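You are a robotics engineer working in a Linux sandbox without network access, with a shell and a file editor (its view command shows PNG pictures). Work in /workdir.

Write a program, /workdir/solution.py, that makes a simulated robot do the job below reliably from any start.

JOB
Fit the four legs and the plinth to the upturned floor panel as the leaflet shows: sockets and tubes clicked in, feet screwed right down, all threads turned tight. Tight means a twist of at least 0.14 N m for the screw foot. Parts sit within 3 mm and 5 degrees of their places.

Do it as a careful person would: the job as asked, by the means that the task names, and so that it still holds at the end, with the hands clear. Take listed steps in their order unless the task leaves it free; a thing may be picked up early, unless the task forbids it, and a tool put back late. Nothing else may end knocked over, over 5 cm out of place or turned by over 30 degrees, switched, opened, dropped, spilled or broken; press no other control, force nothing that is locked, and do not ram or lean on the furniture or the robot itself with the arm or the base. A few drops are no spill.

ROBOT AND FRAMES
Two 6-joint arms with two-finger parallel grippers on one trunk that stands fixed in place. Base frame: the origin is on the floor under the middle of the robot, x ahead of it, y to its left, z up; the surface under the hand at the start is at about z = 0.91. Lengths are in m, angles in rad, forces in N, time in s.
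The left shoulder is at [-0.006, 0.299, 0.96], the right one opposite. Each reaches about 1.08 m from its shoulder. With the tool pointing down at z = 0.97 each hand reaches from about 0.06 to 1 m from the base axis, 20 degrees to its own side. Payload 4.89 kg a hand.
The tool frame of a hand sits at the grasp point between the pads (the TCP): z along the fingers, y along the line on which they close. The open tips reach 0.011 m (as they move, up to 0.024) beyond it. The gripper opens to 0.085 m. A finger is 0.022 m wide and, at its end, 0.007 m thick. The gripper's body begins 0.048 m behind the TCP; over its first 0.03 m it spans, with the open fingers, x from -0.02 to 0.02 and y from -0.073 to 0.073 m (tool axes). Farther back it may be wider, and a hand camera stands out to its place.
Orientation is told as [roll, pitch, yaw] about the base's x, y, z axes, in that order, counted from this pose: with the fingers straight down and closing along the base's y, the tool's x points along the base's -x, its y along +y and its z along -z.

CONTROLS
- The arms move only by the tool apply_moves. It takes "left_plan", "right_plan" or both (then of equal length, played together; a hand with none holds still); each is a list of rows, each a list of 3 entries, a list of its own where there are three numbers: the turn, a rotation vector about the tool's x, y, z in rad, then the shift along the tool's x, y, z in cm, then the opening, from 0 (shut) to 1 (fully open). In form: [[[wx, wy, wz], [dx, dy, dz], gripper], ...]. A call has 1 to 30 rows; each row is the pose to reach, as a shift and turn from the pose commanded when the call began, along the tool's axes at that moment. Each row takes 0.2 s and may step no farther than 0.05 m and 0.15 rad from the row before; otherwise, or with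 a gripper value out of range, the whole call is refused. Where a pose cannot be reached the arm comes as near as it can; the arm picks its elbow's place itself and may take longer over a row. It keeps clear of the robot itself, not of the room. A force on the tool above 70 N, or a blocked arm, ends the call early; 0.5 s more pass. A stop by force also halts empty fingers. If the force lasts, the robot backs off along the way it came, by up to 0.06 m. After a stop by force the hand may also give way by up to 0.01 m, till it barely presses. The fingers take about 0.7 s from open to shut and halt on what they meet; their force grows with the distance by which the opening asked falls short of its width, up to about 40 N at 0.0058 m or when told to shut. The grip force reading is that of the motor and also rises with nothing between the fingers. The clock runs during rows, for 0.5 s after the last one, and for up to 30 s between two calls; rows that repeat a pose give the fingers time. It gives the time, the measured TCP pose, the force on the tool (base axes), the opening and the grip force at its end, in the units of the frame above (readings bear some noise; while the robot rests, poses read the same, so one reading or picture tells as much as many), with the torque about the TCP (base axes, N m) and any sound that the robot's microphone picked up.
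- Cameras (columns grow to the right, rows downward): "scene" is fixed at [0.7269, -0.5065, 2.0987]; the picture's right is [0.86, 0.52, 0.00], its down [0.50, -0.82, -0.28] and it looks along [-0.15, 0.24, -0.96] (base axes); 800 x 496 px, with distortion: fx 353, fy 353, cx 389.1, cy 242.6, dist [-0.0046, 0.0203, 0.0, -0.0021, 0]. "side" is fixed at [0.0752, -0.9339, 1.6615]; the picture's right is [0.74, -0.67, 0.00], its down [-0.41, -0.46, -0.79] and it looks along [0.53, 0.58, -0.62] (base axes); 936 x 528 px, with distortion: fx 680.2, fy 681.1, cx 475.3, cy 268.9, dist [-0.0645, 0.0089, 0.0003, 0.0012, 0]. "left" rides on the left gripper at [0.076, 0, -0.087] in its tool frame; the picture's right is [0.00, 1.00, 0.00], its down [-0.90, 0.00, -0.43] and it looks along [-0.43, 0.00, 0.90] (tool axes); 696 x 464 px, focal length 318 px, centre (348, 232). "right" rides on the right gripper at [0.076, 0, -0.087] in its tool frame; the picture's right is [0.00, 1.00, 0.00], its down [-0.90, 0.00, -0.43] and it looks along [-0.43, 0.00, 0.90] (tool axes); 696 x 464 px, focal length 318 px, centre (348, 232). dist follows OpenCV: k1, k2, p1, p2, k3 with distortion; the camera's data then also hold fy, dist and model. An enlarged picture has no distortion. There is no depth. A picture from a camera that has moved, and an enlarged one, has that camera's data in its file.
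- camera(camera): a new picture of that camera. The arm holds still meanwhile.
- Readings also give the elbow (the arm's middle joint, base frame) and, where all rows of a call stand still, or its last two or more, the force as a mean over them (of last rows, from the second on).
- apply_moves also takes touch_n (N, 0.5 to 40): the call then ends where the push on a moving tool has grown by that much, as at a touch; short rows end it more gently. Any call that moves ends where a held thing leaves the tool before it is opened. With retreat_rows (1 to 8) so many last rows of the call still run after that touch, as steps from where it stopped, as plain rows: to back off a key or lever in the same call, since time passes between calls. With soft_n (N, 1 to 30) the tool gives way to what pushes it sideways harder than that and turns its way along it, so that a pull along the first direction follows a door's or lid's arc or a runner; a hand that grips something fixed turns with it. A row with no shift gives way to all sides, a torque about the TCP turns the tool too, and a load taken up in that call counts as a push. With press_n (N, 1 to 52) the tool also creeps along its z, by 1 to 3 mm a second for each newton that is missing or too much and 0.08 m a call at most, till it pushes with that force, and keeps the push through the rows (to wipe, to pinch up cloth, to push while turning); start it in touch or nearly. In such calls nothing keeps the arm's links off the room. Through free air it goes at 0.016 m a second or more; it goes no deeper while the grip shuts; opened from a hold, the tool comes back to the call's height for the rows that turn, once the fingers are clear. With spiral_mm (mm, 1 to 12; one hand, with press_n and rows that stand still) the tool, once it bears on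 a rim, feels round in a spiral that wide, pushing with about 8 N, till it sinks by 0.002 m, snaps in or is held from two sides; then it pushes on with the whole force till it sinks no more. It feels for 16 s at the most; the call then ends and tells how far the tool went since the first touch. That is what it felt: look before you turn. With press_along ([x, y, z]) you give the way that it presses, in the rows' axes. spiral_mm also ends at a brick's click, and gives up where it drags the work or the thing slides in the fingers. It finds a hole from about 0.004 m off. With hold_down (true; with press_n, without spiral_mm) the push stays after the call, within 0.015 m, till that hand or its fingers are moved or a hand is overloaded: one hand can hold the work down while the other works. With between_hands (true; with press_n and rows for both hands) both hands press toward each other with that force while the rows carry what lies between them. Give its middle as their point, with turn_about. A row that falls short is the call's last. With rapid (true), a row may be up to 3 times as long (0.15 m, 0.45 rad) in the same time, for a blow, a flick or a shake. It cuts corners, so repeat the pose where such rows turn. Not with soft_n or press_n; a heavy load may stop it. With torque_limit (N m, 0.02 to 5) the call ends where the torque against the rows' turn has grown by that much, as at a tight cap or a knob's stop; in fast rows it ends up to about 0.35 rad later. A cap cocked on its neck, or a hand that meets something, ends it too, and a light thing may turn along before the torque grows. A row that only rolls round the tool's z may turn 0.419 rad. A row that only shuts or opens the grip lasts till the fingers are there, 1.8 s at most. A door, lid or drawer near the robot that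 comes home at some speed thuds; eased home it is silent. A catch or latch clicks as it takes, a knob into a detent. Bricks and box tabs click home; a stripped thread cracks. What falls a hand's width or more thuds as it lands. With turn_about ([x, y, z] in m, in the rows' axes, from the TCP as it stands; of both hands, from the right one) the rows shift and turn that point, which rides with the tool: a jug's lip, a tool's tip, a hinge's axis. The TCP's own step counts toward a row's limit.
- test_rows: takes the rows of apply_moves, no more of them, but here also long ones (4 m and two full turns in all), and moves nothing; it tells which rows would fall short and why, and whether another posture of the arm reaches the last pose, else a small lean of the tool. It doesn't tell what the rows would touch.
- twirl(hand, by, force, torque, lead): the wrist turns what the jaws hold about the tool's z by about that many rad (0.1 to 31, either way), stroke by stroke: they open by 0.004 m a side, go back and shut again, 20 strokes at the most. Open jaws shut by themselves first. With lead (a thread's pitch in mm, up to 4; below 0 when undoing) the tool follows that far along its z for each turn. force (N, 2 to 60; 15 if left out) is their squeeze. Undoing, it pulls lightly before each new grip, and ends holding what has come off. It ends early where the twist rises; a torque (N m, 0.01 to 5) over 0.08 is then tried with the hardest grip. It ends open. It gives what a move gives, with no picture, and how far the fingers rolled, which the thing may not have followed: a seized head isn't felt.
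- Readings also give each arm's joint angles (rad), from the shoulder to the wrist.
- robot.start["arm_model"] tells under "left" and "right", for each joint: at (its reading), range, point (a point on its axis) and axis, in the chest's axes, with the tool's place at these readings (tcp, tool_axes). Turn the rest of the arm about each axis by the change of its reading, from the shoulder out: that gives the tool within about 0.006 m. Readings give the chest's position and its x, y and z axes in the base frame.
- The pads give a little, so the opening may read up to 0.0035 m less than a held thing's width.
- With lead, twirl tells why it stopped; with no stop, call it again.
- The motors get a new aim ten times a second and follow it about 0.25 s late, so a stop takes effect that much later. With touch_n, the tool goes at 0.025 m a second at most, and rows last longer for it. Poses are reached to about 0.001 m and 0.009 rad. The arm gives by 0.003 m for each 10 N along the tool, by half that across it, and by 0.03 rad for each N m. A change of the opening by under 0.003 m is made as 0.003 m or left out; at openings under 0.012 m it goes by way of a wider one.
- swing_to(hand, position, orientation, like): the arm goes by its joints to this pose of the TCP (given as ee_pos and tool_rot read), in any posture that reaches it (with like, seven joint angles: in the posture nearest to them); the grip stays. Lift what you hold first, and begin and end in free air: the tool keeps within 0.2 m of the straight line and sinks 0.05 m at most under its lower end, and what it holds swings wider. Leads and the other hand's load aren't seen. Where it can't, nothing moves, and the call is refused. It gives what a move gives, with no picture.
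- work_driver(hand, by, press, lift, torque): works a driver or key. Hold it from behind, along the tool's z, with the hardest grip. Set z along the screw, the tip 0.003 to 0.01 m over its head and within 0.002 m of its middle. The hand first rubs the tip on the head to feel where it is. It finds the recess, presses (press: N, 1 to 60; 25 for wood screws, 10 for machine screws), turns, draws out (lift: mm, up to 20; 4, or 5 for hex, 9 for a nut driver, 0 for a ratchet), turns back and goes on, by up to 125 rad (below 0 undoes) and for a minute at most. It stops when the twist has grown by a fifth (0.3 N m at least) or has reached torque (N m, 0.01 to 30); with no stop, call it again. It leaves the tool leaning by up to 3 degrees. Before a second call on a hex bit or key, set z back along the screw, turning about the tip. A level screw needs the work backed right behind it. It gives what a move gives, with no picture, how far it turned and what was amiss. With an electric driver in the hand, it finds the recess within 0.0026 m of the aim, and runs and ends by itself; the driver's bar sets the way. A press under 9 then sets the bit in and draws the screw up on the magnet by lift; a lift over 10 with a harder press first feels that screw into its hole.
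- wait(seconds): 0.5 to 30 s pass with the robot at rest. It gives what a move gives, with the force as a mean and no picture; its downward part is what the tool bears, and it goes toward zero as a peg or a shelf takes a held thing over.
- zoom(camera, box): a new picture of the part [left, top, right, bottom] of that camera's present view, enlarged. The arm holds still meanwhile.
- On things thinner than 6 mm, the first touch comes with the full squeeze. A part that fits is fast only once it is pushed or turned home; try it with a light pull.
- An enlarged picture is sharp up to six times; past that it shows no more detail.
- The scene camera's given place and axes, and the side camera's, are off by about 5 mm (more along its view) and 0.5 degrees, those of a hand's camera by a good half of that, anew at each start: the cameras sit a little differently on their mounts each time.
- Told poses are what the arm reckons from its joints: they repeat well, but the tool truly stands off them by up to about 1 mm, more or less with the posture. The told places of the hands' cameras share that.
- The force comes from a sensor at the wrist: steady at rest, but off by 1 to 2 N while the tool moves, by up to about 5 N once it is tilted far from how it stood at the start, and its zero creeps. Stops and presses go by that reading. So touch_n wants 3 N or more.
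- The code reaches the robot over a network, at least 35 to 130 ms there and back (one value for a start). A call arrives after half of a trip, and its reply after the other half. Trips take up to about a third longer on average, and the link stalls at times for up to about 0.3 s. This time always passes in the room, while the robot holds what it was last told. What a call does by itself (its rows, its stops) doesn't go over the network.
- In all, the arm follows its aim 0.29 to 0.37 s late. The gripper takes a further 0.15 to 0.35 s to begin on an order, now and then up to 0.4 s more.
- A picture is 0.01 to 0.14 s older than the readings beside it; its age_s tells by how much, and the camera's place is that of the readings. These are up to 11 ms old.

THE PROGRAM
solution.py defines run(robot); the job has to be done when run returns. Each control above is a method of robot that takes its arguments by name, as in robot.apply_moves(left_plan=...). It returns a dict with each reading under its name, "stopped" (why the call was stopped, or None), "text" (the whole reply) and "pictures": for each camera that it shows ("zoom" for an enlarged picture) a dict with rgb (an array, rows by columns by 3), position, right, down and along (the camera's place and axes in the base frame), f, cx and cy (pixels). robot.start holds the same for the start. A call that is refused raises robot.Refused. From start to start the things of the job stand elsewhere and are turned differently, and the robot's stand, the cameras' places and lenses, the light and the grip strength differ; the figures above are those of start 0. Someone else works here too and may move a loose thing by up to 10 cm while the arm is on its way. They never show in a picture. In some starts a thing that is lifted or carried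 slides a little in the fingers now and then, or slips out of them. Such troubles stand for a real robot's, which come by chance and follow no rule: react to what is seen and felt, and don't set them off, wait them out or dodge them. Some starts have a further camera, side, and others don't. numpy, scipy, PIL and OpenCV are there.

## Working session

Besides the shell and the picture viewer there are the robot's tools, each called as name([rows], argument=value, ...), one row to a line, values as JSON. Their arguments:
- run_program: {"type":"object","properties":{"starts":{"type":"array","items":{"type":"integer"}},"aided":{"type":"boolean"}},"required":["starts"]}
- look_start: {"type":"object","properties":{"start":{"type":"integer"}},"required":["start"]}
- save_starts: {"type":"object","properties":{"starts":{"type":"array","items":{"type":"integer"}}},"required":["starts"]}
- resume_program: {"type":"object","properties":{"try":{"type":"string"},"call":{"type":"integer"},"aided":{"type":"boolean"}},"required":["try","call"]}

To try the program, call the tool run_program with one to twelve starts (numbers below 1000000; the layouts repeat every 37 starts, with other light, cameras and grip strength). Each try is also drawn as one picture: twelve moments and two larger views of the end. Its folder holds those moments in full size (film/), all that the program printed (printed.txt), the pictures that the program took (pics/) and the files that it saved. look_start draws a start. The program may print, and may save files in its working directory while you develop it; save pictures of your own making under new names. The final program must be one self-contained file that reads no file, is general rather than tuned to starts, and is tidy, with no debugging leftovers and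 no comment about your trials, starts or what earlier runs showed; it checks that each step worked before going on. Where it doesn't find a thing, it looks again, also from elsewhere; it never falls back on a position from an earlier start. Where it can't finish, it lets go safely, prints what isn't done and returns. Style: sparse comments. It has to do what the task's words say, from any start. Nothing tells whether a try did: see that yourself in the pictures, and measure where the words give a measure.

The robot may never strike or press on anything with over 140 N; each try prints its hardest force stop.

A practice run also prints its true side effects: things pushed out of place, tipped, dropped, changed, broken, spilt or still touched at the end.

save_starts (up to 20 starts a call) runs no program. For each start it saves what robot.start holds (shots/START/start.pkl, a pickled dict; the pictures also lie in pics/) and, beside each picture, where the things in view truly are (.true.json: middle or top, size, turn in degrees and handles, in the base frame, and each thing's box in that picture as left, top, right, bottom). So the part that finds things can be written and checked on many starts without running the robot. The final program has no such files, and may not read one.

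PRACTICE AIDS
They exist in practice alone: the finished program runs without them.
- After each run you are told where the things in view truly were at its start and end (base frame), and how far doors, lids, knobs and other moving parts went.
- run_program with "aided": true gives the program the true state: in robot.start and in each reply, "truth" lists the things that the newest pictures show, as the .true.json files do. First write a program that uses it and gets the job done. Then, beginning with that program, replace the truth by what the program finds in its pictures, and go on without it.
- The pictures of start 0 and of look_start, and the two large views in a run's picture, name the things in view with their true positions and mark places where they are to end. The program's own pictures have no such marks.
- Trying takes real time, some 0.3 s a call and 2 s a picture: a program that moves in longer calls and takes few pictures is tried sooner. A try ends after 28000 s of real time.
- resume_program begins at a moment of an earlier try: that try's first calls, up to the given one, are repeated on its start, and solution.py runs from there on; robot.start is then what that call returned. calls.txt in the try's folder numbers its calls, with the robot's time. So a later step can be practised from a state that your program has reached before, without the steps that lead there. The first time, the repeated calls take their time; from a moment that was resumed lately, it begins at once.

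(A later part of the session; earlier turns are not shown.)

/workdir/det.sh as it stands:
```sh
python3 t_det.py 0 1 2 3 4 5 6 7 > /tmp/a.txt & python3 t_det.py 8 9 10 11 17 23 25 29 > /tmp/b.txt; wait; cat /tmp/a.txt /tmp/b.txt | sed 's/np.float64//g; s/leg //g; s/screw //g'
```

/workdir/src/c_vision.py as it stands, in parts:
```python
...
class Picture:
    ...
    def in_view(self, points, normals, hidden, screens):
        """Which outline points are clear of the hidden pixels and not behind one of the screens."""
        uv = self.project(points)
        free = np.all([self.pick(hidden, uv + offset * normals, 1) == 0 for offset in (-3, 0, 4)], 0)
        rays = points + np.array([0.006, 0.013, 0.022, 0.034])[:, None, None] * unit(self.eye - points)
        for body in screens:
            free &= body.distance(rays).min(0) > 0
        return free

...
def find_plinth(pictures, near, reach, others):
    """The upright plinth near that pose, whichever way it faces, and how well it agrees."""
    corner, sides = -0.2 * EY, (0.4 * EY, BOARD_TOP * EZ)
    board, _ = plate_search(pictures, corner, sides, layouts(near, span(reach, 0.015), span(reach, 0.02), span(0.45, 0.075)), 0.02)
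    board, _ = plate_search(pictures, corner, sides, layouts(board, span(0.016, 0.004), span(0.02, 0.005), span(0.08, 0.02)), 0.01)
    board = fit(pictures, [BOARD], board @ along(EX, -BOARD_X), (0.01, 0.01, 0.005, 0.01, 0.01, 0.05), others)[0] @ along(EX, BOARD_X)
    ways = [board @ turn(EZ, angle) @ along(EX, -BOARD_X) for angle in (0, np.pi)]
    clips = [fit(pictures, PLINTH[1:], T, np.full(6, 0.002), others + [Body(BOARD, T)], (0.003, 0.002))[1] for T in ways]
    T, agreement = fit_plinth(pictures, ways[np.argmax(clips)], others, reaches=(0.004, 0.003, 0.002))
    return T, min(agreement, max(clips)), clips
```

View /workdir/pics/m.png

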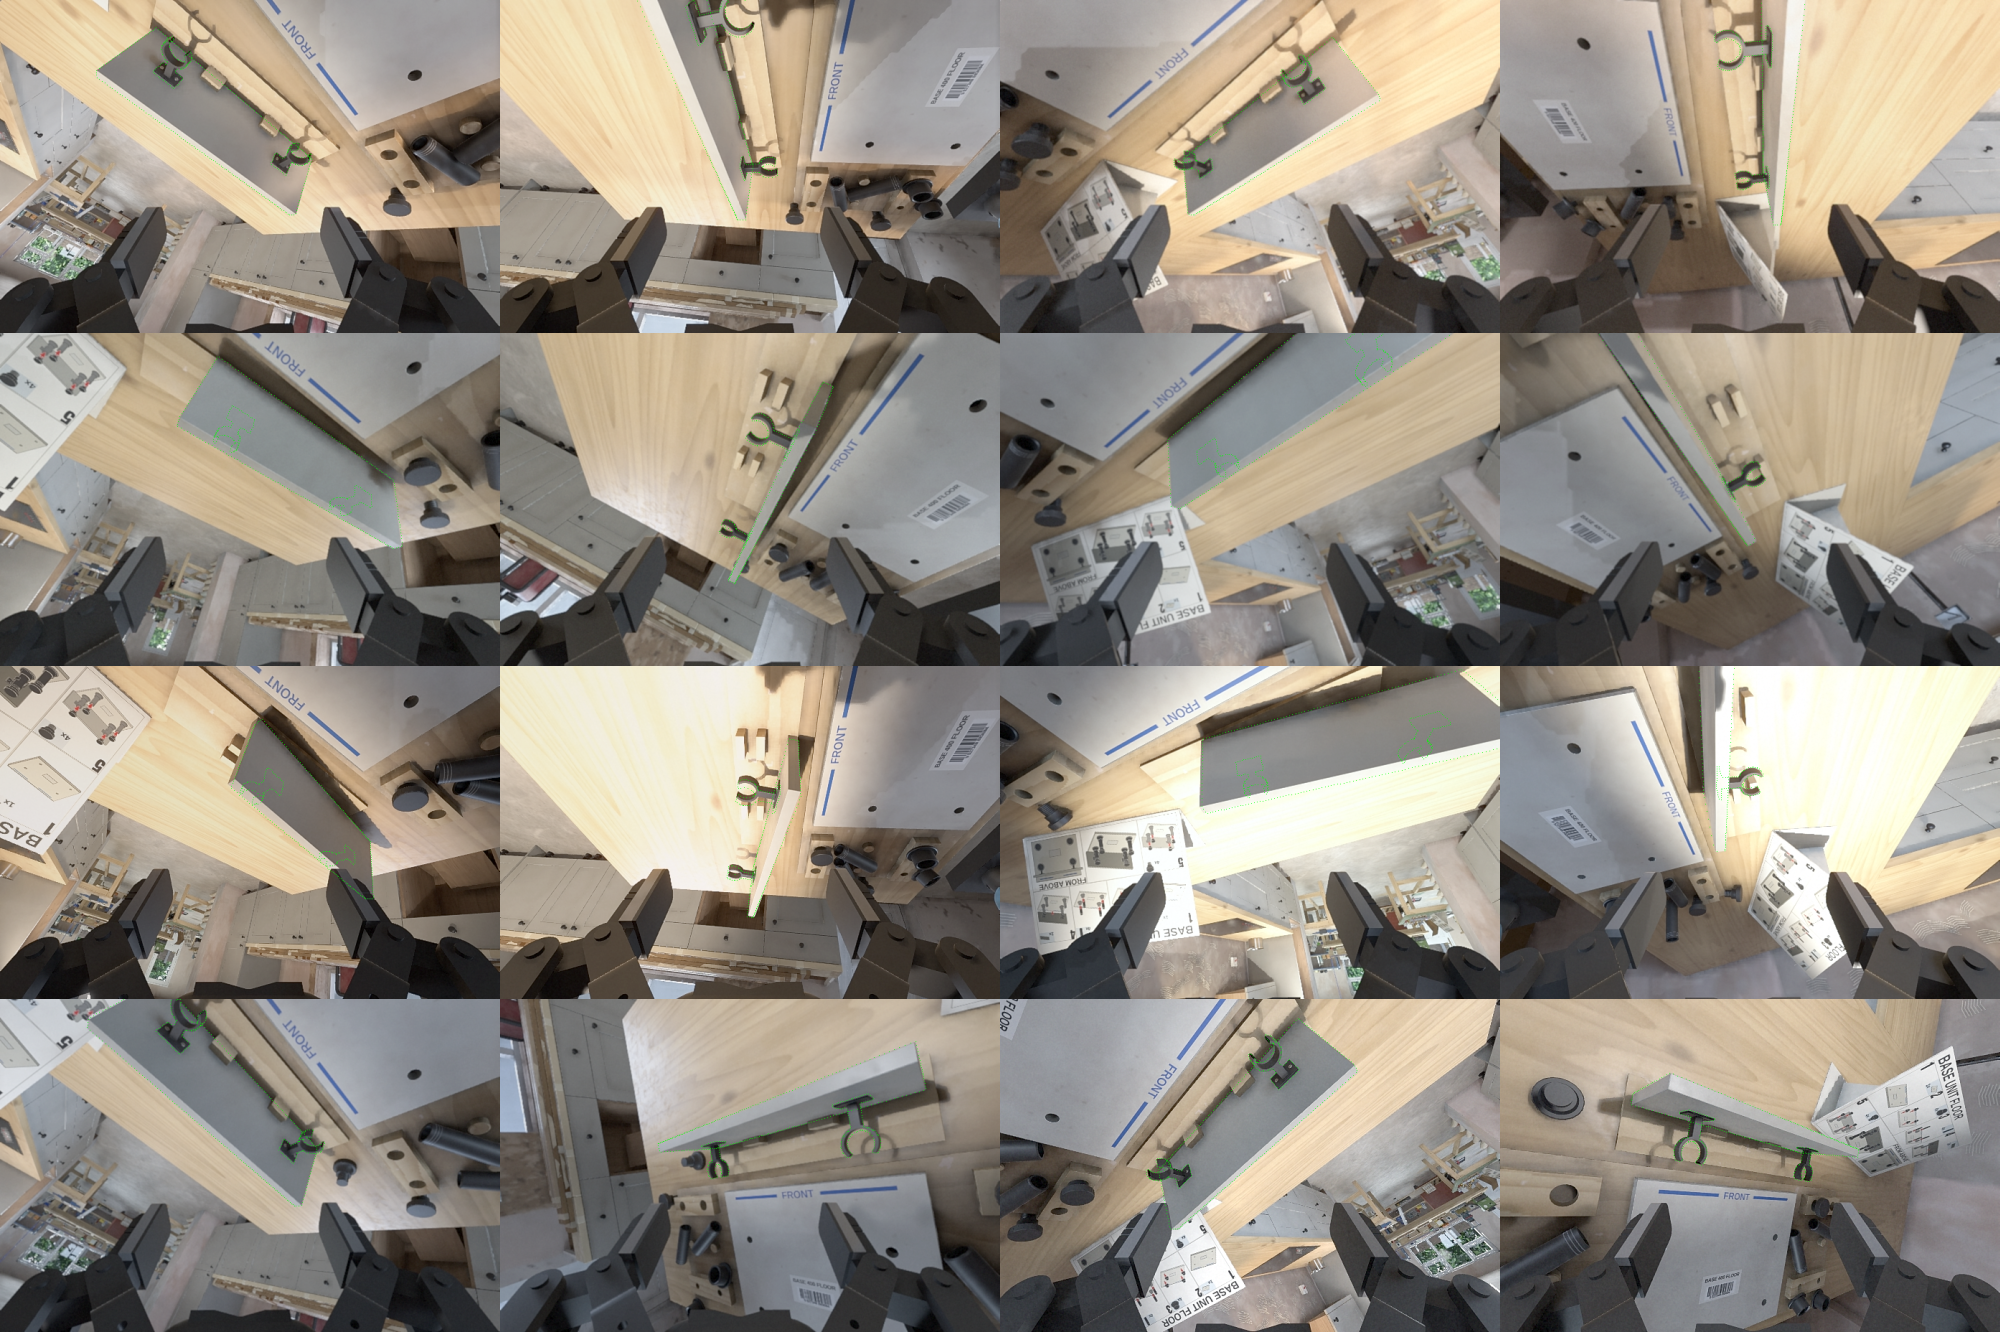

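```bash
cd /workdir && sed -i 's/rays = points + np.array(\[0.006, 0.013, 0.022, 0.034\])\[:, None, None\] \* unit(self.eye - points)/rays = points + np.geomspace(0.006, 0.11, 10)[:, None, None] * unit(self.eye - points)/; s/return T, min(agreement, max(clips)), clips/return T, min(agreement, max(clips))/' src/c_vision.py && cat dev/e3.py dev/e4.py dev/e10.py dev/e11.py | cut -c1-260
```

```text
def run(robot):
    b=Bot(robot); t0=time.time()
    pc=np.array(things(robot.start,'unit floor panel')[0]['centre']); pl=np.array(things(robot.start,'plinth board')[0]['centre'])
    out=[]
    def shot(h,eye,at,yaw=0):
        eye=np.array(eye,float)
        for _ in range(30):
            p,R=view(eye,at,yaw)
            if ik(h,p,R)[1]<0.80: break
            eye[0]-=0.01
        b.move(h,p,R)
        if b.last['stopped']: b.show('STOP',h)
        r=robot.camera(camera=h); out.append(dict(h=h,pic=r['pictures'][h],pose=b.pose(h),truth=r['truth']))
    for h,s in (('left',1),('right',-1)):
        p,R=b.pose(h); b.move(h,[0.45,s*0.5,1.22])
    for h,s in (('left',1),('right',-1)):
        y=pc[1]+s*0.33
        shot(h,[pc[0]-0.05,y+0.08,1.25],[pc[0]-0.02,y,0.93])
        shot(h,[pc[0]-0.12,y-0.10,1.25],[pc[0]+0.08,y,0.93])
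        shot(h,[pc[0]+0.12,y-0.06,1.27],[pc[0]+0.16,y,0.93])
        shot(h,[pc[0]-0.02,pc[1]+s*0.05,1.27],[pc[0]+0.03,pc[1],0.93])
        shot(h,[pl[0]-0.15,pl[1]+s*0.12,1.29],[pl[0]+0.05,pl[1]+s*0.05,0.98])
        b.move(h,[0.45,s*0.5,1.25],rot_of([0,0,0]))
    r=robot.camera(camera='scene'); out.append(dict(h='scene',pic=r['pictures']['scene'],truth=r['truth']))
    save('survey',out); print('real',time.time()-t0)
def run(robot):
    b=Bot(robot); t0=time.time()
    pa=things(robot.start,'unit floor panel')[0]; pc=np.array(pa['centre']); pc[2]=0.937
    out=[]
    def shot(h,eye,at,yaw=0):
        eye=np.array(eye,float)
        for _ in range(30):
            p,R=view(eye,at,yaw)
            if ik(h,p,R)[1]<0.80: break
            eye[0]-=0.01
        b.move(h,p,R)
        if b.last['stopped']: b.show('STOP',h)
        r=robot.camera(camera=h); out.append(dict(h=h,pic=r['pictures'][h],pose=b.pose(h),cmd=b.cmd[h],truth=r['truth']))
    for h,s in (('left',1),('right',-1)):
        p,R=b.pose(h); b.move(h,[0.45,s*0.5,1.22],g=1)
    for h,s in (('left',1),('right',-1)):
        c=pc+[-0.03,0,0]
        for yaw,back,hh,side in ((0,0.08,0.25,0),(np.pi/2,0.08,0.25,0),(-np.pi/2,0.08,0.25,0),(s*2.4,0.08,0.25,0),(0,0.2,0.22,0),(0,0.02,0.22,0.13),(0,0.05,0.2,-0.1),(0,0.1,0.33,0)):
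            d=np.array([np.cos(yaw),np.sin(yaw),0]); e=c-back*d+hh*EZ+[0,s*side,0]
            shot(h,e,c+0.03*d,yaw)
        b.move(h,[0.45,s*0.5,1.25],rot_of([0,0,0]))
    save('cal',out); print('real',time.time()-t0)
def both(b,T,n=None,step=0.04,g=None,**k):
    pl={}; paths={}
    for h in T: b.cmd[h]=b.pose(h) if not getattr(b,'keep',0) else b.cmd[h]
    n=n or max(len(path(h,*b.cmd[h],*T[h],step=step)[0]) for h in T)
    for h in T:
        p0,Ra=b.cmd[h]; p1,Rb=T[h]; w=Rot.from_matrix(Ra.T@Rb).as_rotvec()
        if g is not None: b.g[h]=g
        pl[h+'_plan']=[[(w*t).tolist(),(100*t*Ra.T@(p1-p0)).tolist(),b.g[h]] for t in np.arange(1,n+1)/n]
        b.cmd[h]=T[h]
    b.last=b.r.apply_moves(**pl,**k)
def run(robot):
    b=Bot(robot)
    pl=things(robot.start,'plinth board')[0]; pa=things(robot.start,'unit floor panel')[0]
    def tr():
        r=robot.camera(camera='scene')
        print('   truth',[(t['name'],t['centre'],t['yaw'],t['tilt']) for t in r['truth'] if 'plinth' in t['name']])
    def show(t): b.show(t,'left'); b.show(t,'right')
    y=np.radians(pl['yaw']); L=np.array([np.cos(y),np.sin(y),0]); N=np.cross(EZ,L)
    c=np.array(pl['centre'])+(0.0255-0.054)*N; c[2]=0.919+0.0705
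    l=np.radians(45); z=np.sin(l)*N-np.cos(l)*EZ; R=frame(z,L)
    P={'left':c-0.13*L-0.004*z,'right':c+0.13*L-0.004*z}
    print(R,[ik(h,P[h],R) for h in P])
    for h in P:
        b.move(h,P[h]-0.08*z+0.05*EZ,R,g=0.75); b.cmd[h]=b.pose(h)
    both(b,{h:(P[h]-0.05*z,R) for h in P}); robot.camera(camera='left')
    both(b,{h:(P[h],R) for h in P},touch_n=6); show('at'); b.keep=1
    both(b,{h:(P[h],R) for h in P},g=0); show('shut'); tr()
    both(b,{h:(P[h]+0.04*EZ,R) for h in P},step=0.008); show('up'); tr()
    both(b,{h:(P[h]+0.09*EZ,R) for h in P},step=0.02)
    G={h:np.array([pa['centre'][0]+0.045,pa['centre'][1]+s*0.13,1.08])-0.004*z for h,s in (('left',1),('right',-1))}
    both(b,{h:(G[h],rv(EZ*(-np.pi/2-y))@R) for h in P},step=0.02); show('over'); tr()
    robot.wait(seconds=20); tr(); robot.camera(camera='left'); robot.camera(camera='right'); robot.camera(camera='side')
def run(robot):
    b=Bot(robot)
    pl=things(robot.start,'plinth board')[0]; pa=things(robot.start,'unit floor panel')[0]
    def tr():
        r=robot.camera(camera='scene')
        print('   truth',[(t['name'],t['centre'],t['yaw'],t['tilt']) for t in r['truth'] if 'plinth' in t['name']])
    y=np.radians(pl['yaw']); L=np.array([np.cos(y),np.sin(y),0]); N=np.cross(EZ,L); T=0.016
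    c=np.array(pl['centre'])+(0.0415-T/2)*N; c[2]=pl['foot_top_z'][1]; back=0.074
    if N[0]<0: N=-N; L=-L; back=0.036
    if c[2]<1.06: back=0.008
    piv=c-back*N; piv[2]=0.91
    h='left' if c[1]>0 else 'right'; o='left' if h=='right' else 'right'; so=1 if o=='left' else -1; Ls=L*np.sign(L[1])*so
    ax=np.cross(N,EZ); m=np.radians(40)
    def pose(th,lam,e):
        z=np.cos(m)*(np.sin(lam)*N-np.cos(lam)*EZ)+np.sin(m)*Ls; R=frame(z,np.cos(lam)*N+np.sin(lam)*EZ)
        if R[:,0]@Ls>0: R=R@np.diag([-1,-1,1.])
        if R[:,0]@EZ<0: R=R@np.diag([-1,-1,1.])
        n,h0,g,_=pinch_geom(R,N,T,e); Q=rv(ax*th)
        return piv+Q@(c+n*N+h0*EZ-piv),Q@R,g
    for lam in np.radians(np.arange(0,75,2)):
        if ik(h,*pose(0,lam,0.009)[:2])[1]<0.811: break
    for th in np.radians(np.arange(0,40,1)):
        p,R,g=pose(th,0,0.026)
        if ik(h,p,R)[1]<0.811 and ik(h,p+rv(ax*th)@EZ*0.04,R)[1]<0.813: break
    print(h,'lam',np.degrees(lam),'th',np.degrees(th))
    b.move(o,[0.45,so*0.5,1.25],rot_of([0,0,0]),g=1)
    p,R,g=pose(0,lam,0.009); z=R[:,2]; yy=R[:,1]*np.sign(R[:,1]@N); print(g,ik(h,p,R))
    b.move(h,p-0.1*z+0.03*EZ,R,g=(g+0.02)/0.085); b.cmd[h]=b.pose(h); b.move(h,p-0.04*z,R); b.cmd[h]=b.pose(h); b.move(h,p,R,touch_n=5); b.show('at',h)
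    P=[];Rs=[];G=g+0.02
    for t in np.arange(0,21)/20:
        for l in lam*np.arange(0,1.01,0.05):
            p,R,g=pose(th*t,l,0.009+0.017*t*t)
            if ik(h,p,R)[1]<0.811: break
        if P: l=max(l,l0-0.1)
        l=max(l,lam*(1-t)); l0=l; p,R,g=pose(th*t,l,0.009+0.017*t*t)
        yy=R[:,1]*np.sign(R[:,1]@N); P.append(p-yy*(G-g)/2); Rs.append(R)
    b.play(h,P[:11],Rs[:11]); b.show('half',h); tr()
    b.play(h,P[11:],Rs[11:]); b.show('tipped',h); tr(); robot.camera(camera='side')
    for gg in (G-0.01,0.03,0.022):
        if gg<=G: b.move(h,p-yy*(gg-T)/2,R,g=gg/0.085)
    b.move(h,p,R,g=0); b.show('shut',h); tr()
    up=rv(ax*th)@EZ
    b.move(h,p+0.025*up,step=0.004); b.show('up',h); tr()
    b.move(h,p+0.05*up,step=0.004); b.show('up',h); tr()
    b.move(h,p+0.08*up-0.05*N,step=0.01); b.show('up',h); tr()
    b.move(h,[pa['centre'][0]+0.05,p[1],1.16],rv(-ax*th)@R,step=0.02); b.show('over',h); tr()
    robot.wait(seconds=20); tr(); robot.camera(camera='side'); robot.camera(camera=h)
```

```bash
cd /workdir && wc -l src/*.py && cat src/a_geometry.py src/b_arms.py
```

```text
  169 src/a_geometry.py
  143 src/b_arms.py
  424 src/c_vision.py
  169 src/d_cell.py
  905 total
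"""Fits sockets, tubes, plinth and feet to the upturned floor panel, in the leaflet's order."""
import itertools
from functools import cached_property

import cv2
import numpy as np
from scipy.spatial.transform import Rotation

EX, EY, EZ = np.eye(3)
rad = np.radians
norm = np.linalg.norm


class Mishap(Exception):
    """A step that did not work and may be tried again."""


# ---------------------------------------------------------------- geometry

def unit(v):
    return v / np.maximum(norm(v, axis=-1, keepdims=True), 1e-12)


def pose(p=(0, 0, 0), R=np.eye(3)):
    p = np.asarray(p, float)
    T = np.zeros(np.broadcast_shapes(p.shape[:-1], R.shape[:-2]) + (4, 4))
    T[..., :3, :3], T[..., :3, 3], T[..., 3, 3] = R, p, 1
    return T


def turn(axis, angle=1.0):
    v = np.asarray(angle, float)[..., None] * axis
    return pose(R=Rotation.from_rotvec(v.reshape(-1, 3)).as_matrix().reshape(v.shape + (3,)))


def along(axis, distance):
    return pose(np.asarray(distance, float)[..., None] * axis)


def inv(T):
    return np.linalg.inv(T)


def place(T, points):
    return points @ np.swapaxes(T[..., :3, :3], -1, -2) + T[..., None, :3, 3]


def rotvec(T):
    return Rotation.from_matrix(T[..., :3, :3]).as_rotvec()


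def axes(z, x):
    y = unit(np.cross(z, x))
    return np.stack(np.broadcast_arrays(np.cross(y, unit(z)), y, unit(z)), -1)


def heading(angle):
    return np.stack([np.cos(angle), np.sin(angle), np.zeros_like(angle)], -1)


def leaning(tilt, azimuth):
    return np.sin(tilt)[..., None] * heading(azimuth) + np.cos(tilt)[..., None] * EZ


def level(T):
    return pose(T[:3, 3]) @ turn(EZ, np.arctan2(T[1, 0], T[0, 0]))


def grid(*ranges):
    return np.stack(np.meshgrid(*ranges, indexing='ij'), -1).reshape(-1, len(ranges)).astype(float)


def span(half, step):
    n = round(half / step)
    return np.arange(-n, n + 1) * step


class Solid:
    """A box (three half sizes) or an upright cylinder (radius, half height)."""

    def __init__(self, centre, half):
        self.centre, self.half = np.array(centre, float), np.array(half, float)
        if len(half) == 3:
            self.corners = self.centre + grid([-1, 1], [-1, 1], [-1, 1]) * self.half
        else:
            rim = heading(np.arange(32) * np.pi / 16) * half[0] * 1.003
            self.corners = self.centre + np.r_[rim - half[1] * EZ, rim + half[1] * EZ]

    def distance(self, points):
        q = np.abs(points - self.centre)
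        if len(self.half) == 2:
            q = np.stack([np.hypot(q[..., 0], q[..., 1]), q[..., 2]], -1)
        q = q - self.half
        return norm(np.maximum(q, 0), axis=-1) + np.minimum(q.max(-1), 0)


class Shape:
    """Solids to keep clear of, convex pieces to be seen, and the tone that they are told by."""

    def __init__(self, name, solids, tone='dark', pieces=None, mouths=(), facing=0):
        self.name, self.solids, self.tone, self.facing = name, solids, tone, facing
        self.mouths = [Shape('mouth', [Solid((0, 0, z), (r, 0))], 'hole', facing=1 if z else -1) for r, z in mouths]
        self.pieces = pieces or [s.corners for s in solids]
        self.corners = np.concatenate(self.pieces)
        self.middle = (self.corners.min(0) + self.corners.max(0)) / 2
        self.height = self.corners[:, 2].max()

    def distance(self, points):
        return np.min([s.distance(points) for s in self.solids], 0)

    @cached_property
    def balls(self):
        balls = []
        for s in self.solids:
            r = min(s.half.min(), 0.008)
            sizes = s.half[[0, 0, 1]] if len(s.half) == 2 else s.half
            points = s.centre + grid(*[np.linspace(r - h, h - r, 1 + int(min(h, 0.1) / 0.008)) for h in sizes])
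            points = np.unique(points[s.distance(points) < -0.6 * r].round(5), axis=0)
            balls.append(np.c_[points, np.full(len(points), r)])
        return np.concatenate(balls)


class Body:
    def __init__(self, shape, T):
        self.shape, self.T = shape, T

    @property
    def middle(self):
        return place(self.T, self.shape.middle[None])[0]

    def distance(self, points):
        return self.shape.distance(place(inv(self.T), points))


def turned(name, *sections, mouths=()):
    return Shape(name, [Solid((0, 0, (a + b) / 2), (r, (b - a) / 2)) for r, a, b in sections], mouths=mouths)


def clip_pieces(side):
    arc = heading(rad(np.linspace(-130, 130, 14)))
    ring = [np.array([d * r + z * EZ for d in arc[i:i + 2] for r in (0.0172, 0.021) for z in (-0.008, 0.008)])
            for i in range(13)]
    mount = [Solid((0.036, 0, 0), (0.016, 0.006, 0.006)), Solid((0.0525, 0, 0), (0.0015, 0.020, 0.014))]
    return [piece + side * CLIP_Y * EY + CLIP_Z * EZ for piece in ring + [s.corners for s in mount]]


# Parts have their origin at the end that goes in first. The panel's origin is the middle of its
# top, x towards FRONT. The plinth's lies under the point between its clips, x towards its board.
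TABLE_Z, TRAY_Z, PANEL_Z = 0.910, 0.919, 0.937
HOLES = np.array([(x, y, 0) for x in (0.0448, -0.1055) for y in (0.130, -0.130)])
CLIP_Y, CLIP_Z, BOARD_X, BOARD_TOP = 0.130, 0.0705, 0.062, 0.145
SOCKET = turned('socket', (0.0071, 0, 0.012), (0.028, 0.012, 0.017), (0.02075, 0.017, 0.043), mouths=[(0.0161, 0.043)])
TUBE = turned('tube', (0.0155, 0, 0.114), mouths=[(0.012, 0), (0.012, 0.114)])
FOOT = turned('foot', (0.01165, 0, 0.020), (0.01575, 0.020, 0.037), (0.024, 0.037, 0.051))
PARTS = (SOCKET, TUBE, FOOT)
SEAT = {SOCKET: -0.0105, TUBE: 0.006, FOOT: 0.0995}
PANEL = Shape('panel', [Solid((0, 0, -0.009), (0.150, 0.182, 0.009))], 'grey')
BORES = Shape('holes', [Solid(h, (0.0075, 0)) for h in HOLES], 'hole')
BOARD = Shape('board', [Solid((BOARD_X, 0, BOARD_TOP / 2), (0.008, 0.2, BOARD_TOP / 2))], 'grey')
CLIP = {side: Shape('clip', [Solid((0, side * CLIP_Y, CLIP_Z), (0.0205, 0.008)),
                             Solid((0.036, side * CLIP_Y, CLIP_Z), (0.018, 0.006, 0.006))], pieces=clip_pieces(side))
        for side in (1, -1)}
PLINTH = (BOARD, CLIP[1], CLIP[-1])
TRAY = Shape('tray', [Solid((0, 0, -0.0045), (0.1675, 0.4, 0.0045))]
             + [Solid((x, y, 0.009), (0.025, 0.08, 0.009)) for x in (0.123, -0.098) for y in (0.305, -0.305)]
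             + [Solid((0.012, y, 0.011), (0.011, 0.011)) for y in (0.26, 0.35, -0.26, -0.35)], 'wood')
LEAFLET = Shape('leaflet', [Solid((0.01, 0, 0.145), (0.02, 0.22, 0.155))], 'grey')
SHELF = Body(Shape('shelf', [Solid((0, 0, 0), (0.2, 0.6, 0.05))], 'wood'), pose((0, 0, 0.80)))


# ---------------------------------------------------------------- arms

SHOULDER = np.array([0.06, -0.42, 0.96])
UPPER_ARM, FOREARM, WRIST_SIDE, WRIST_OUT, WRIST_TO_TCP = 0.425, 0.392, 0.134, 0.1, 0.242
JOINT_LOW = np.array([-1.4, -1.0, 0.14, -1.0, 0.25, -3.02])
JOINT_HIGH = np.array([1.6, 1.9, 2.75, 4.6, 2.85, 3.02])
FULL_GAP = 0.085


def tip_reach(gap):
    return np.interp(gap, [0.02, 0.041, 0.049, 0.061, 0.072, 0.085], [0.0245, 0.023, 0.022, 0.019, 0.016, 0.011])


def finger_balls(gap, side):
    tip, inner = tip_reach(gap), gap / 2
    pad = [(inner + 0.002, tip - d, 0.002) for d in (0.002, 0.010, 0.019, 0.028, 0.036)]
    back = [(inner + 0.005, tip - 0.002, 0.002)] + [(inner + 0.0115, tip - d, 0.002) for d in (0.008, 0.020, 0.032)]
    links = [(inner + 0.022, tip - 0.050, 0.010), (inner / 2 + 0.040, -0.072, 0.011)]
    return np.array([(x, side * y, z, r) for y, z, r in pad + back for x in (-0.009, 0, 0.009)]
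                    + [(x, side * y, z, r) for y, z, r in links for x in (-0.009, 0.009)])


def hand_balls(gap):
    palm = [(x, y, -0.061, 0.013) for x in (-0.009, 0.009) for y in (-0.03, -0.01, 0.01, 0.03)]
    body = [(0, 0, -0.112, 0.041)] + [(0, 0, -z, 0.046) for z in (0.145, 0.18, 0.21, 0.245, 0.27)]
    camera = [(0.082, y, -0.096, 0.028) for y in (-0.008, 0.008)] + [(0.055, 0, -0.12, 0.022)]
    return np.r_[finger_balls(gap, 1), finger_balls(gap, -1), palm + body + camera]


class Arm:
    def __init__(self, name, reading):
        self.name, self.side = name, 1 if name == 'left' else -1
        self.mirror = np.array([1, -self.side, 1])
        self.shoulder = SHOULDER * self.mirror
        self.opening, self.load, self.lens = FULL_GAP, [], np.zeros(6)
        self.read(reading)

    def read(self, reading):
        R = Rotation.from_euler('xyz', reading[self.name + '_tool_rot']).as_matrix() * [-1, 1, -1]
        self.T = pose(reading[self.name + '_ee_pos'], R)
        self.gap = reading[self.name + '_finger_gap']
        self.force = np.array(reading[self.name + '_wrist_force'])
        self.torque = np.array(reading[self.name + '_wrist_torque'])

    def solve(self, T):
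        """The joint angles for tool poses, and whether these are within reach."""
        x, z, p = (T[..., :3, i] * self.mirror for i in (0, 2, 3))
        wrist = p - WRIST_TO_TCP * z - SHOULDER
        far = np.maximum(np.hypot(wrist[..., 0], wrist[..., 1]), WRIST_SIDE)
        pan = np.arctan2(wrist[..., 1], wrist[..., 0]) - np.arcsin(WRIST_SIDE / far)
        ahead = heading(pan)
        pitch = np.arctan2(-(z * ahead).sum(-1), -z[..., 2])
        out = np.cos(pitch)[..., None] * ahead - np.sin(pitch)[..., None] * EZ
        wrist = wrist - WRIST_OUT * out
        u, v = (wrist * ahead).sum(-1), wrist[..., 2]
        elbow = np.arccos(np.clip((u * u + v * v - UPPER_ARM ** 2 - FOREARM ** 2) / (2 * UPPER_ARM * FOREARM), -1, 1))
        lift = np.arctan2(u, v) - np.arctan2(FOREARM * np.sin(elbow), UPPER_ARM + FOREARM * np.cos(elbow))
        swing = np.arccos(np.clip((z * np.cross(EZ, ahead)).sum(-1), -1, 1))
        roll = np.arctan2(-(np.cross(z, out) * x).sum(-1), -(out * x).sum(-1))
        q = np.stack([pan, lift, elbow, lift + elbow - pitch, swing, roll], -1)
        return q, ((q > JOINT_LOW) & (q < JOINT_HIGH)).all(-1)

    def forward(self, q):
        """The tool poses for joint angles, and balls that fill the arm's links."""
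        pan, lift, elbow, bend, swing, roll = np.moveaxis(q, -1, 0)
        across, pitch = heading(pan + np.pi / 2), lift + elbow - bend
        joint = SHOULDER + UPPER_ARM * leaning(lift, pan)
        end = joint + FOREARM * leaning(lift + elbow, pan)
        out = leaning(pitch + np.pi / 2, pan)
        wrist = end + WRIST_SIDE * across + WRIST_OUT * out
        z = np.cos(swing)[..., None] * across - np.sin(swing)[..., None] * leaning(pitch, pan)
        x = -np.cos(roll)[..., None] * out - np.sin(roll)[..., None] * np.cross(z, out)
        links = [(SHOULDER + 0.138 * across, joint + 0.138 * across, 0.068, 6), (joint, joint, 0.075, 1),
                 (joint, end, 0.052, 9), (end - 0.015 * across, end + 0.09 * across, 0.05, 4),
                 (wrist - 0.125 * out, wrist - 0.04 * out, 0.05, 3)]
        balls = [np.concatenate([(a + t * (b - a)) * self.mirror, np.full(pan.shape + (1,), r)], -1)
                 for a, b, r, n in links for t in np.linspace(0, 1, n)]
        return pose((wrist + WRIST_TO_TCP * z) * self.mirror, axes(z * self.mirror, x * self.mirror)), np.stack(balls, -2)

    def balls(self, T, gap, load=()):
        local = np.concatenate([hand_balls(gap)] + [np.c_[place(b.T, b.shape.balls[:, :3]), b.shape.balls[:, 3]] for b in load])
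        hand = np.concatenate([place(T, local[:, :3]), np.broadcast_to(local[:, 3:], T.shape[:-2] + (len(local), 1))], -1)
        return hand, self.forward(self.solve(T)[0])[1]

    def bulk(self, T=None):
        return np.concatenate(self.balls(self.T if T is None else T, self.gap, self.load))

    def clearance(self, T, gap, bodies, bulk=None, load=()):
        """The least distance to the bodies, the table and the other arm's bulk; -1 out of reach."""
        shape, T = T.shape[:-2], T.reshape(-1, 4, 4)
        result = np.full(len(T), -1.0)
        within = np.flatnonzero(self.solve(T)[1])
        for part in np.array_split(within, 1 + len(within) // 400) if len(within) else ():
            hand, links = self.balls(T[part], gap, load)
            balls = np.concatenate([hand, links], 1)
            points, radii = balls[..., :3], balls[..., 3]
            room = np.where(points[..., 0] > 0.3, points[..., 2] - TABLE_Z - radii, 1)
            for body in bodies:
                corners = place(body.T, body.shape.corners)
                margin = radii[..., None] + 0.03
                near = ((points > corners.min(0) - margin) & (points < corners.max(0) + margin)).all(-1)
                if near.any():
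                    room[near] = np.minimum(room[near], body.distance(points[near]) - radii[near])
            least = np.minimum(room.min(1), ball_gap(hand[:, hand[0, :, 3] > 0.009], links[:, :15]))
            if bulk is not None:
                least = np.minimum(least, ball_gap(balls, bulk[None]) - 0.005)
            result[part] = np.minimum(least, 0.03)
        return result.reshape(shape)

    def trace(self, waypoints):
        """Rows for a way that is straight in the joints between the waypoints."""
        q = self.solve(np.array(waypoints))[0]
        fine = np.concatenate([np.linspace(a, b, 60) for a, b in zip(q, q[1:])])
        T = self.forward(fine)[0]
        steps = inv(T[:-1]) @ T[1:]
        rows = np.r_[0, np.cumsum(np.maximum(norm(steps[:, :3, 3], axis=1) / 0.046, norm(rotvec(steps), axis=1) / 0.135))]
        marks = np.linspace(0, rows[-1], 2 * max(1, int(np.ceil(rows[-1]))) + 1)
        return self.forward(np.stack([np.interp(marks, rows, joint) for joint in fine.T], -1))[0]

    def raised(self, T, height):
        """The pose that much higher, drawn towards the shoulder as far as the reach asks."""
        inward = unit((self.shoulder - T[:3, 3]) * [1, 1, 0])
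        options = along(inward, np.arange(0, 0.3, 0.015)) @ along(EZ, height) @ T
        return options[self.solve(options)[1].argmax()]

    @property
    def rest(self):
        return pose((0.36, 0.56 * self.side, 1.26), axes(-EZ, -EX))


def ball_gap(a, b):
    pa, pb = a[..., :3], b[..., :3]
    square = (pa * pa).sum(-1)[..., None] + (pb * pb).sum(-1)[..., None, :] - 2 * pa @ np.swapaxes(pb, -1, -2)
    return (np.sqrt(np.maximum(square, 0)) - a[..., 3:] - b[..., None, :, 3]).min((-1, -2))


def line(a, b, step=0.04, angle=0.13):
    change = inv(a) @ b
    count = max(norm(change[:3, 3]) / step, norm(rotvec(change)) / angle, 1)
    t = np.linspace(0, 1, int(np.ceil(count)) + 1)[1:]
    return a @ along(change[:3, 3], t) @ turn(rotvec(change), t)
```

```bash
cd /workdir && cat src/d_cell.py dev/collect.py build.sh
```

```text
# ---------------------------------------------------------------- moving and looking

class Cell:
    """The robot and what is known of its surroundings."""

    def __init__(self, robot):
        self.robot = robot
        self.arms = [Arm(name, robot.start) for name in ('left', 'right')]
        self.fixed_cameras = [name for name in ('scene', 'side') if name in robot.start['pictures']]
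        self.furniture = [SHELF]
        self.panel = self.plinth = None
        self.loose = []
        self.fitted = {shape: set() for shape in PARTS}
        self.plinth_fitted = False
        self.sounds = ''

    def other(self, arm):
        return self.arms[arm is self.arms[0]]

    def seat(self, shape, hole):
        return self.panel @ pose(HOLES[hole] + SEAT[shape] * EZ)

    def legs(self, skip=()):
        return [Body(shape, self.seat(shape, hole)) for shape in PARTS for hole in self.fitted[shape]
                if (shape, hole) not in skip]

    def plinth_bodies(self):
        T = self.panel @ along(EX, HOLES[0, 0]) if self.plinth_fitted else self.plinth
        return [] if T is None else [Body(shape, T) for shape in PLINTH]

    def bodies(self, skip=()):
        if self.panel is None:
            return self.furniture + [Body(Shape('unseen', [Solid((0, 0, 0), (0.5, 1, 0.08))]), pose((0.85, 0, 0.99)))]
        known = self.furniture + [Body(PANEL, self.panel)] + self.legs(skip) + self.loose + self.plinth_bodies()
        return [b for b in known if b not in skip and b.shape not in skip]

    def play(self, plans, **options):
        """Runs tool poses for one or both arms; tells why they were stopped, if they were."""
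        done, count = 0, len(next(iter(plans.values())))
        while done < count:
            changes = {arm: inv(arm.T) @ np.asarray(poses[done:done + 30]) for arm, poses in plans.items()}
            angles = np.max([norm(rotvec(c), axis=1) for c in changes.values()], 0)
            rows = max(1, np.argmax(np.r_[angles > 2.7, True]))
            arguments = {arm.name + '_plan': [[rotvec(T).tolist(), (100 * T[:3, 3]).tolist(), min(arm.opening / FULL_GAP, 1)]
                                              for T in c[:rows]] for arm, c in changes.items()}
            try:
                reply = self.robot.apply_moves(**arguments, **options)
            except self.robot.Refused as refusal:
                raise Mishap(f'a move was refused: {refusal}')
            self.note(reply)
            if reply['stopped']:
                return reply['stopped']
            done += rows
        return None

    def note(self, reply):
        for arm in self.arms:
            arm.read(reply)
        self.sounds += ' '.join(text for text in reply['text'].splitlines() if 'heard' in text)

    def move(self, arm, T, step=0.04, **options):
        return self.play({arm: line(arm.T, T, step)}, **options)

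    def grip(self, opening, *arms):
        for arm in arms:
            arm.opening = float(opening)
        self.play({arm: [arm.T] for arm in arms})

    def route(self, arm, goal, skip=()):
        bodies, bulk = self.bodies(skip), self.other(arm).bulk()
        gap = arm.gap if arm.load else max(arm.gap, arm.opening)

        def room(T):
            return arm.clearance(T, gap, bodies, bulk, arm.load)

        ends = np.array([arm.T, goal])
        margins = np.minimum(room(ends) - 0.002, 0.02)
        if margins[1] < -0.5:
            return None
        heights = (0, 0.05, 0.11, 0.18, 0.26)
        ways = [[arm.T] + [arm.raised(T, h) for T, h in zip(ends, pair) if h] + [goal]
                for pair in sorted(itertools.product(heights, heights), key=sum)]
        ways += [[arm.T, arm.raised(arm.T, h), pose((x, y * arm.side, 1.28), arm.rest[:3, :3]), arm.raised(goal, h), goal]
                 for h in (0.06, 0.15) for x, y in ((0.5, 0.3), (0.5, 0.05), (0.36, 0.56))]
        for wanted in (0.02, 0.008):
            for way in ways:
                T = arm.trace(way)
                away = norm(T[:, None, :3, 3] - ends[:, :3, 3], axis=2)
                if (room(T[1:]) >= np.minimum((margins + 0.15 * away).min(1), wanted)[1:]).all():
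                    return T[2::2]
        return None

    def travel(self, arm, goal, skip=()):
        for _ in range(3):
            rows = self.route(arm, goal, skip)
            if rows is None and self.clear_away(self.other(arm)):
                rows = self.route(arm, goal, skip)
            if rows is None:
                raise Mishap(f'no free way for the {arm.name} hand')
            stopped = self.play({arm: rows})
            if stopped:
                raise Mishap(f'the {arm.name} hand was stopped on its way: {stopped}')
            miss = inv(goal) @ arm.T
            if norm(miss[:3, 3]) < 0.008 and norm(rotvec(miss)) < 0.04:
                return
        raise Mishap(f'the {arm.name} hand did not get to its place')

    def clear_away(self, arm):
        if arm.load or norm(arm.T[:3, 3] - arm.rest[:3, 3]) < 0.02:
            return False
        rows = self.route(arm, arm.rest)
        return rows is not None and not self.play({arm: rows})

    def picture(self, arm):
        return Picture(self.robot.camera(camera=arm.name)['pictures'][arm.name], arm)

    def overview(self):
        return [Picture(self.robot.camera(camera=name)['pictures'][name]) for name in self.fixed_cameras]

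    def look(self, arm, target, offset, across=None, pitch=0.2):
        """A picture of the target from about that offset, its long side best along across."""
        inward = unit((arm.shoulder - target) * [1, 1, 0])
        g = grid(np.arange(0, 0.36, 0.03), [0, 0.04, 0.09, -0.04], np.arange(24) * np.pi / 12)
        eyes = target + offset + g[:, :1] * inward + g[:, 1:2] * EZ
        cameras = pose(eyes, axes(target - eyes, heading(g[:, 2]))) @ turn(EX, -pitch)
        tools = cameras @ inv(CAMERA)
        q, within = arm.solve(tools)
        cost = 12 * (g[:, 0] + np.abs(g[:, 1])) + 0.25 * np.abs(q - arm.solve(arm.T)[0]).max(1) + 2 * (1 + tools[:, 2, 2])
        if across is not None:
            cost += 2 * (1 - np.abs(cameras[:, :3, 0] @ across))
        order = [i for i in np.argsort(cost) if within[i]]
        other = self.other(arm)
        room = arm.clearance(tools[order], max(arm.gap, arm.opening), self.bodies(), other.bulk(None if other.load else other.rest), arm.load)
        if not (room > 0.02).any():
            return None
        self.travel(arm, tools[order[np.argmax(room > 0.02)]])
        return self.picture(arm)

    def views(self, arm, target, offsets, **options):
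        pictures = [self.look(arm, target, np.array(offset), **options) for offset in offsets]
        return [p for p in pictures if p]

    def locate_panel(self):
        """Finds the panel and calibrates the hand cameras on it."""
        for arm in self.arms:
            self.clear_away(arm)
        middle = pose((0.68, 0, PANEL_Z))
        overview = self.overview()
        for attempt in range(3):
            pictures = self.views(self.arms[attempt % 2], middle[:3, 3], [(-0.2, 0, 0.45)], across=EY) if attempt else overview[:1]
            panel, score = find_panel(pictures, middle, 0.3, np.pi / 2)
            if score < 0.4:
                continue
            pictures = []
            for arm in self.arms:
                self.clear_away(self.other(arm))
                for azimuth, back, height in ((0, 0.2, 0.24), (0, 0.06, 0.30), (1.4, 0.08, 0.26), (-1.4, 0.08, 0.26)):
                    ahead = heading(azimuth * arm.side)
                    pictures += self.views(arm, panel[:3, 3] - 0.03 * EX, [height * EZ - back * ahead], across=np.cross(EZ, ahead), pitch=0.1)
            panel, _ = find_panel(pictures, panel, 0.03, 0.1)
            panel = max((panel, panel @ turn(EZ, np.pi)), key=lambda T: blue_bar(pictures, T))
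            panel, agreement = calibrate(pictures, panel)
            if agreement > 0.5:
                self.panel = panel
                self.furniture.append(Body(LEAFLET, find_leaflet(overview, panel)))
                return pictures + overview
        raise Mishap('the panel was not found')

import pickle,time
def run(robot):
    log=[]; cam=robot.camera
    class Rb:
        start=robot.start; Refused=robot.Refused
        def __getattr__(s,k): return getattr(robot,k)
        def camera(s,camera):
            r=cam(camera=camera); a=[a for a in c.arms if a.name==camera]
            log.append(dict(cam=camera,data=r['pictures'][camera],truth=r.get('truth'),gap=a[0].gap if a else None,tag=tag[0])); return r
    tag=['panel']; c=Cell(Rb()); t0=time.process_time()
    try:
        c.locate_panel()
        print('panel',c.panel[:3,3].round(4),np.degrees(np.arctan2(c.panel[1,0],c.panel[0,0])).round(2),[(a.lens*1e3).round(1).tolist() for a in c.arms],'cpu',time.process_time()-t0)
        c.furniture.append(Body(Shape('unseen', [Solid((0, 0, 0), (0.5, 1, 0.08))]), pose((0.85, 0, 0.99))))
        for arm in c.arms[::-1]:
            tag[0]='side_'+arm.name; c.clear_away(c.other(arm)); s=arm.side
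            c.views(arm,c.panel[:3,3]+[0,0.35*s,0],[(-0.17,0,0.33),(0,0.15*s,0.33),(0.12,0,0.33),(0,-0.17*s,0.33)],across=EX)
            tag[0]='plinth'
            c.views(arm,c.panel[:3,3]+[0.27,0.04,0.05],[(-0.28,0.1*s,0.28),(-0.05,0.22*s,0.3)])
    finally:
        pickle.dump(dict(log=log,panel=c.panel,lens={a.name:a.lens for a in c.arms},leaflet=c.furniture[1].T if len(c.furniture)>1 else None),open('data.pkl','wb'))
#!/bin/bash
# usage: build.sh [dev hook files...]
cd /workdir && cat src/*.py "$@" > solution.py && python3 -m py_compile solution.py && wc -l solution.py
```

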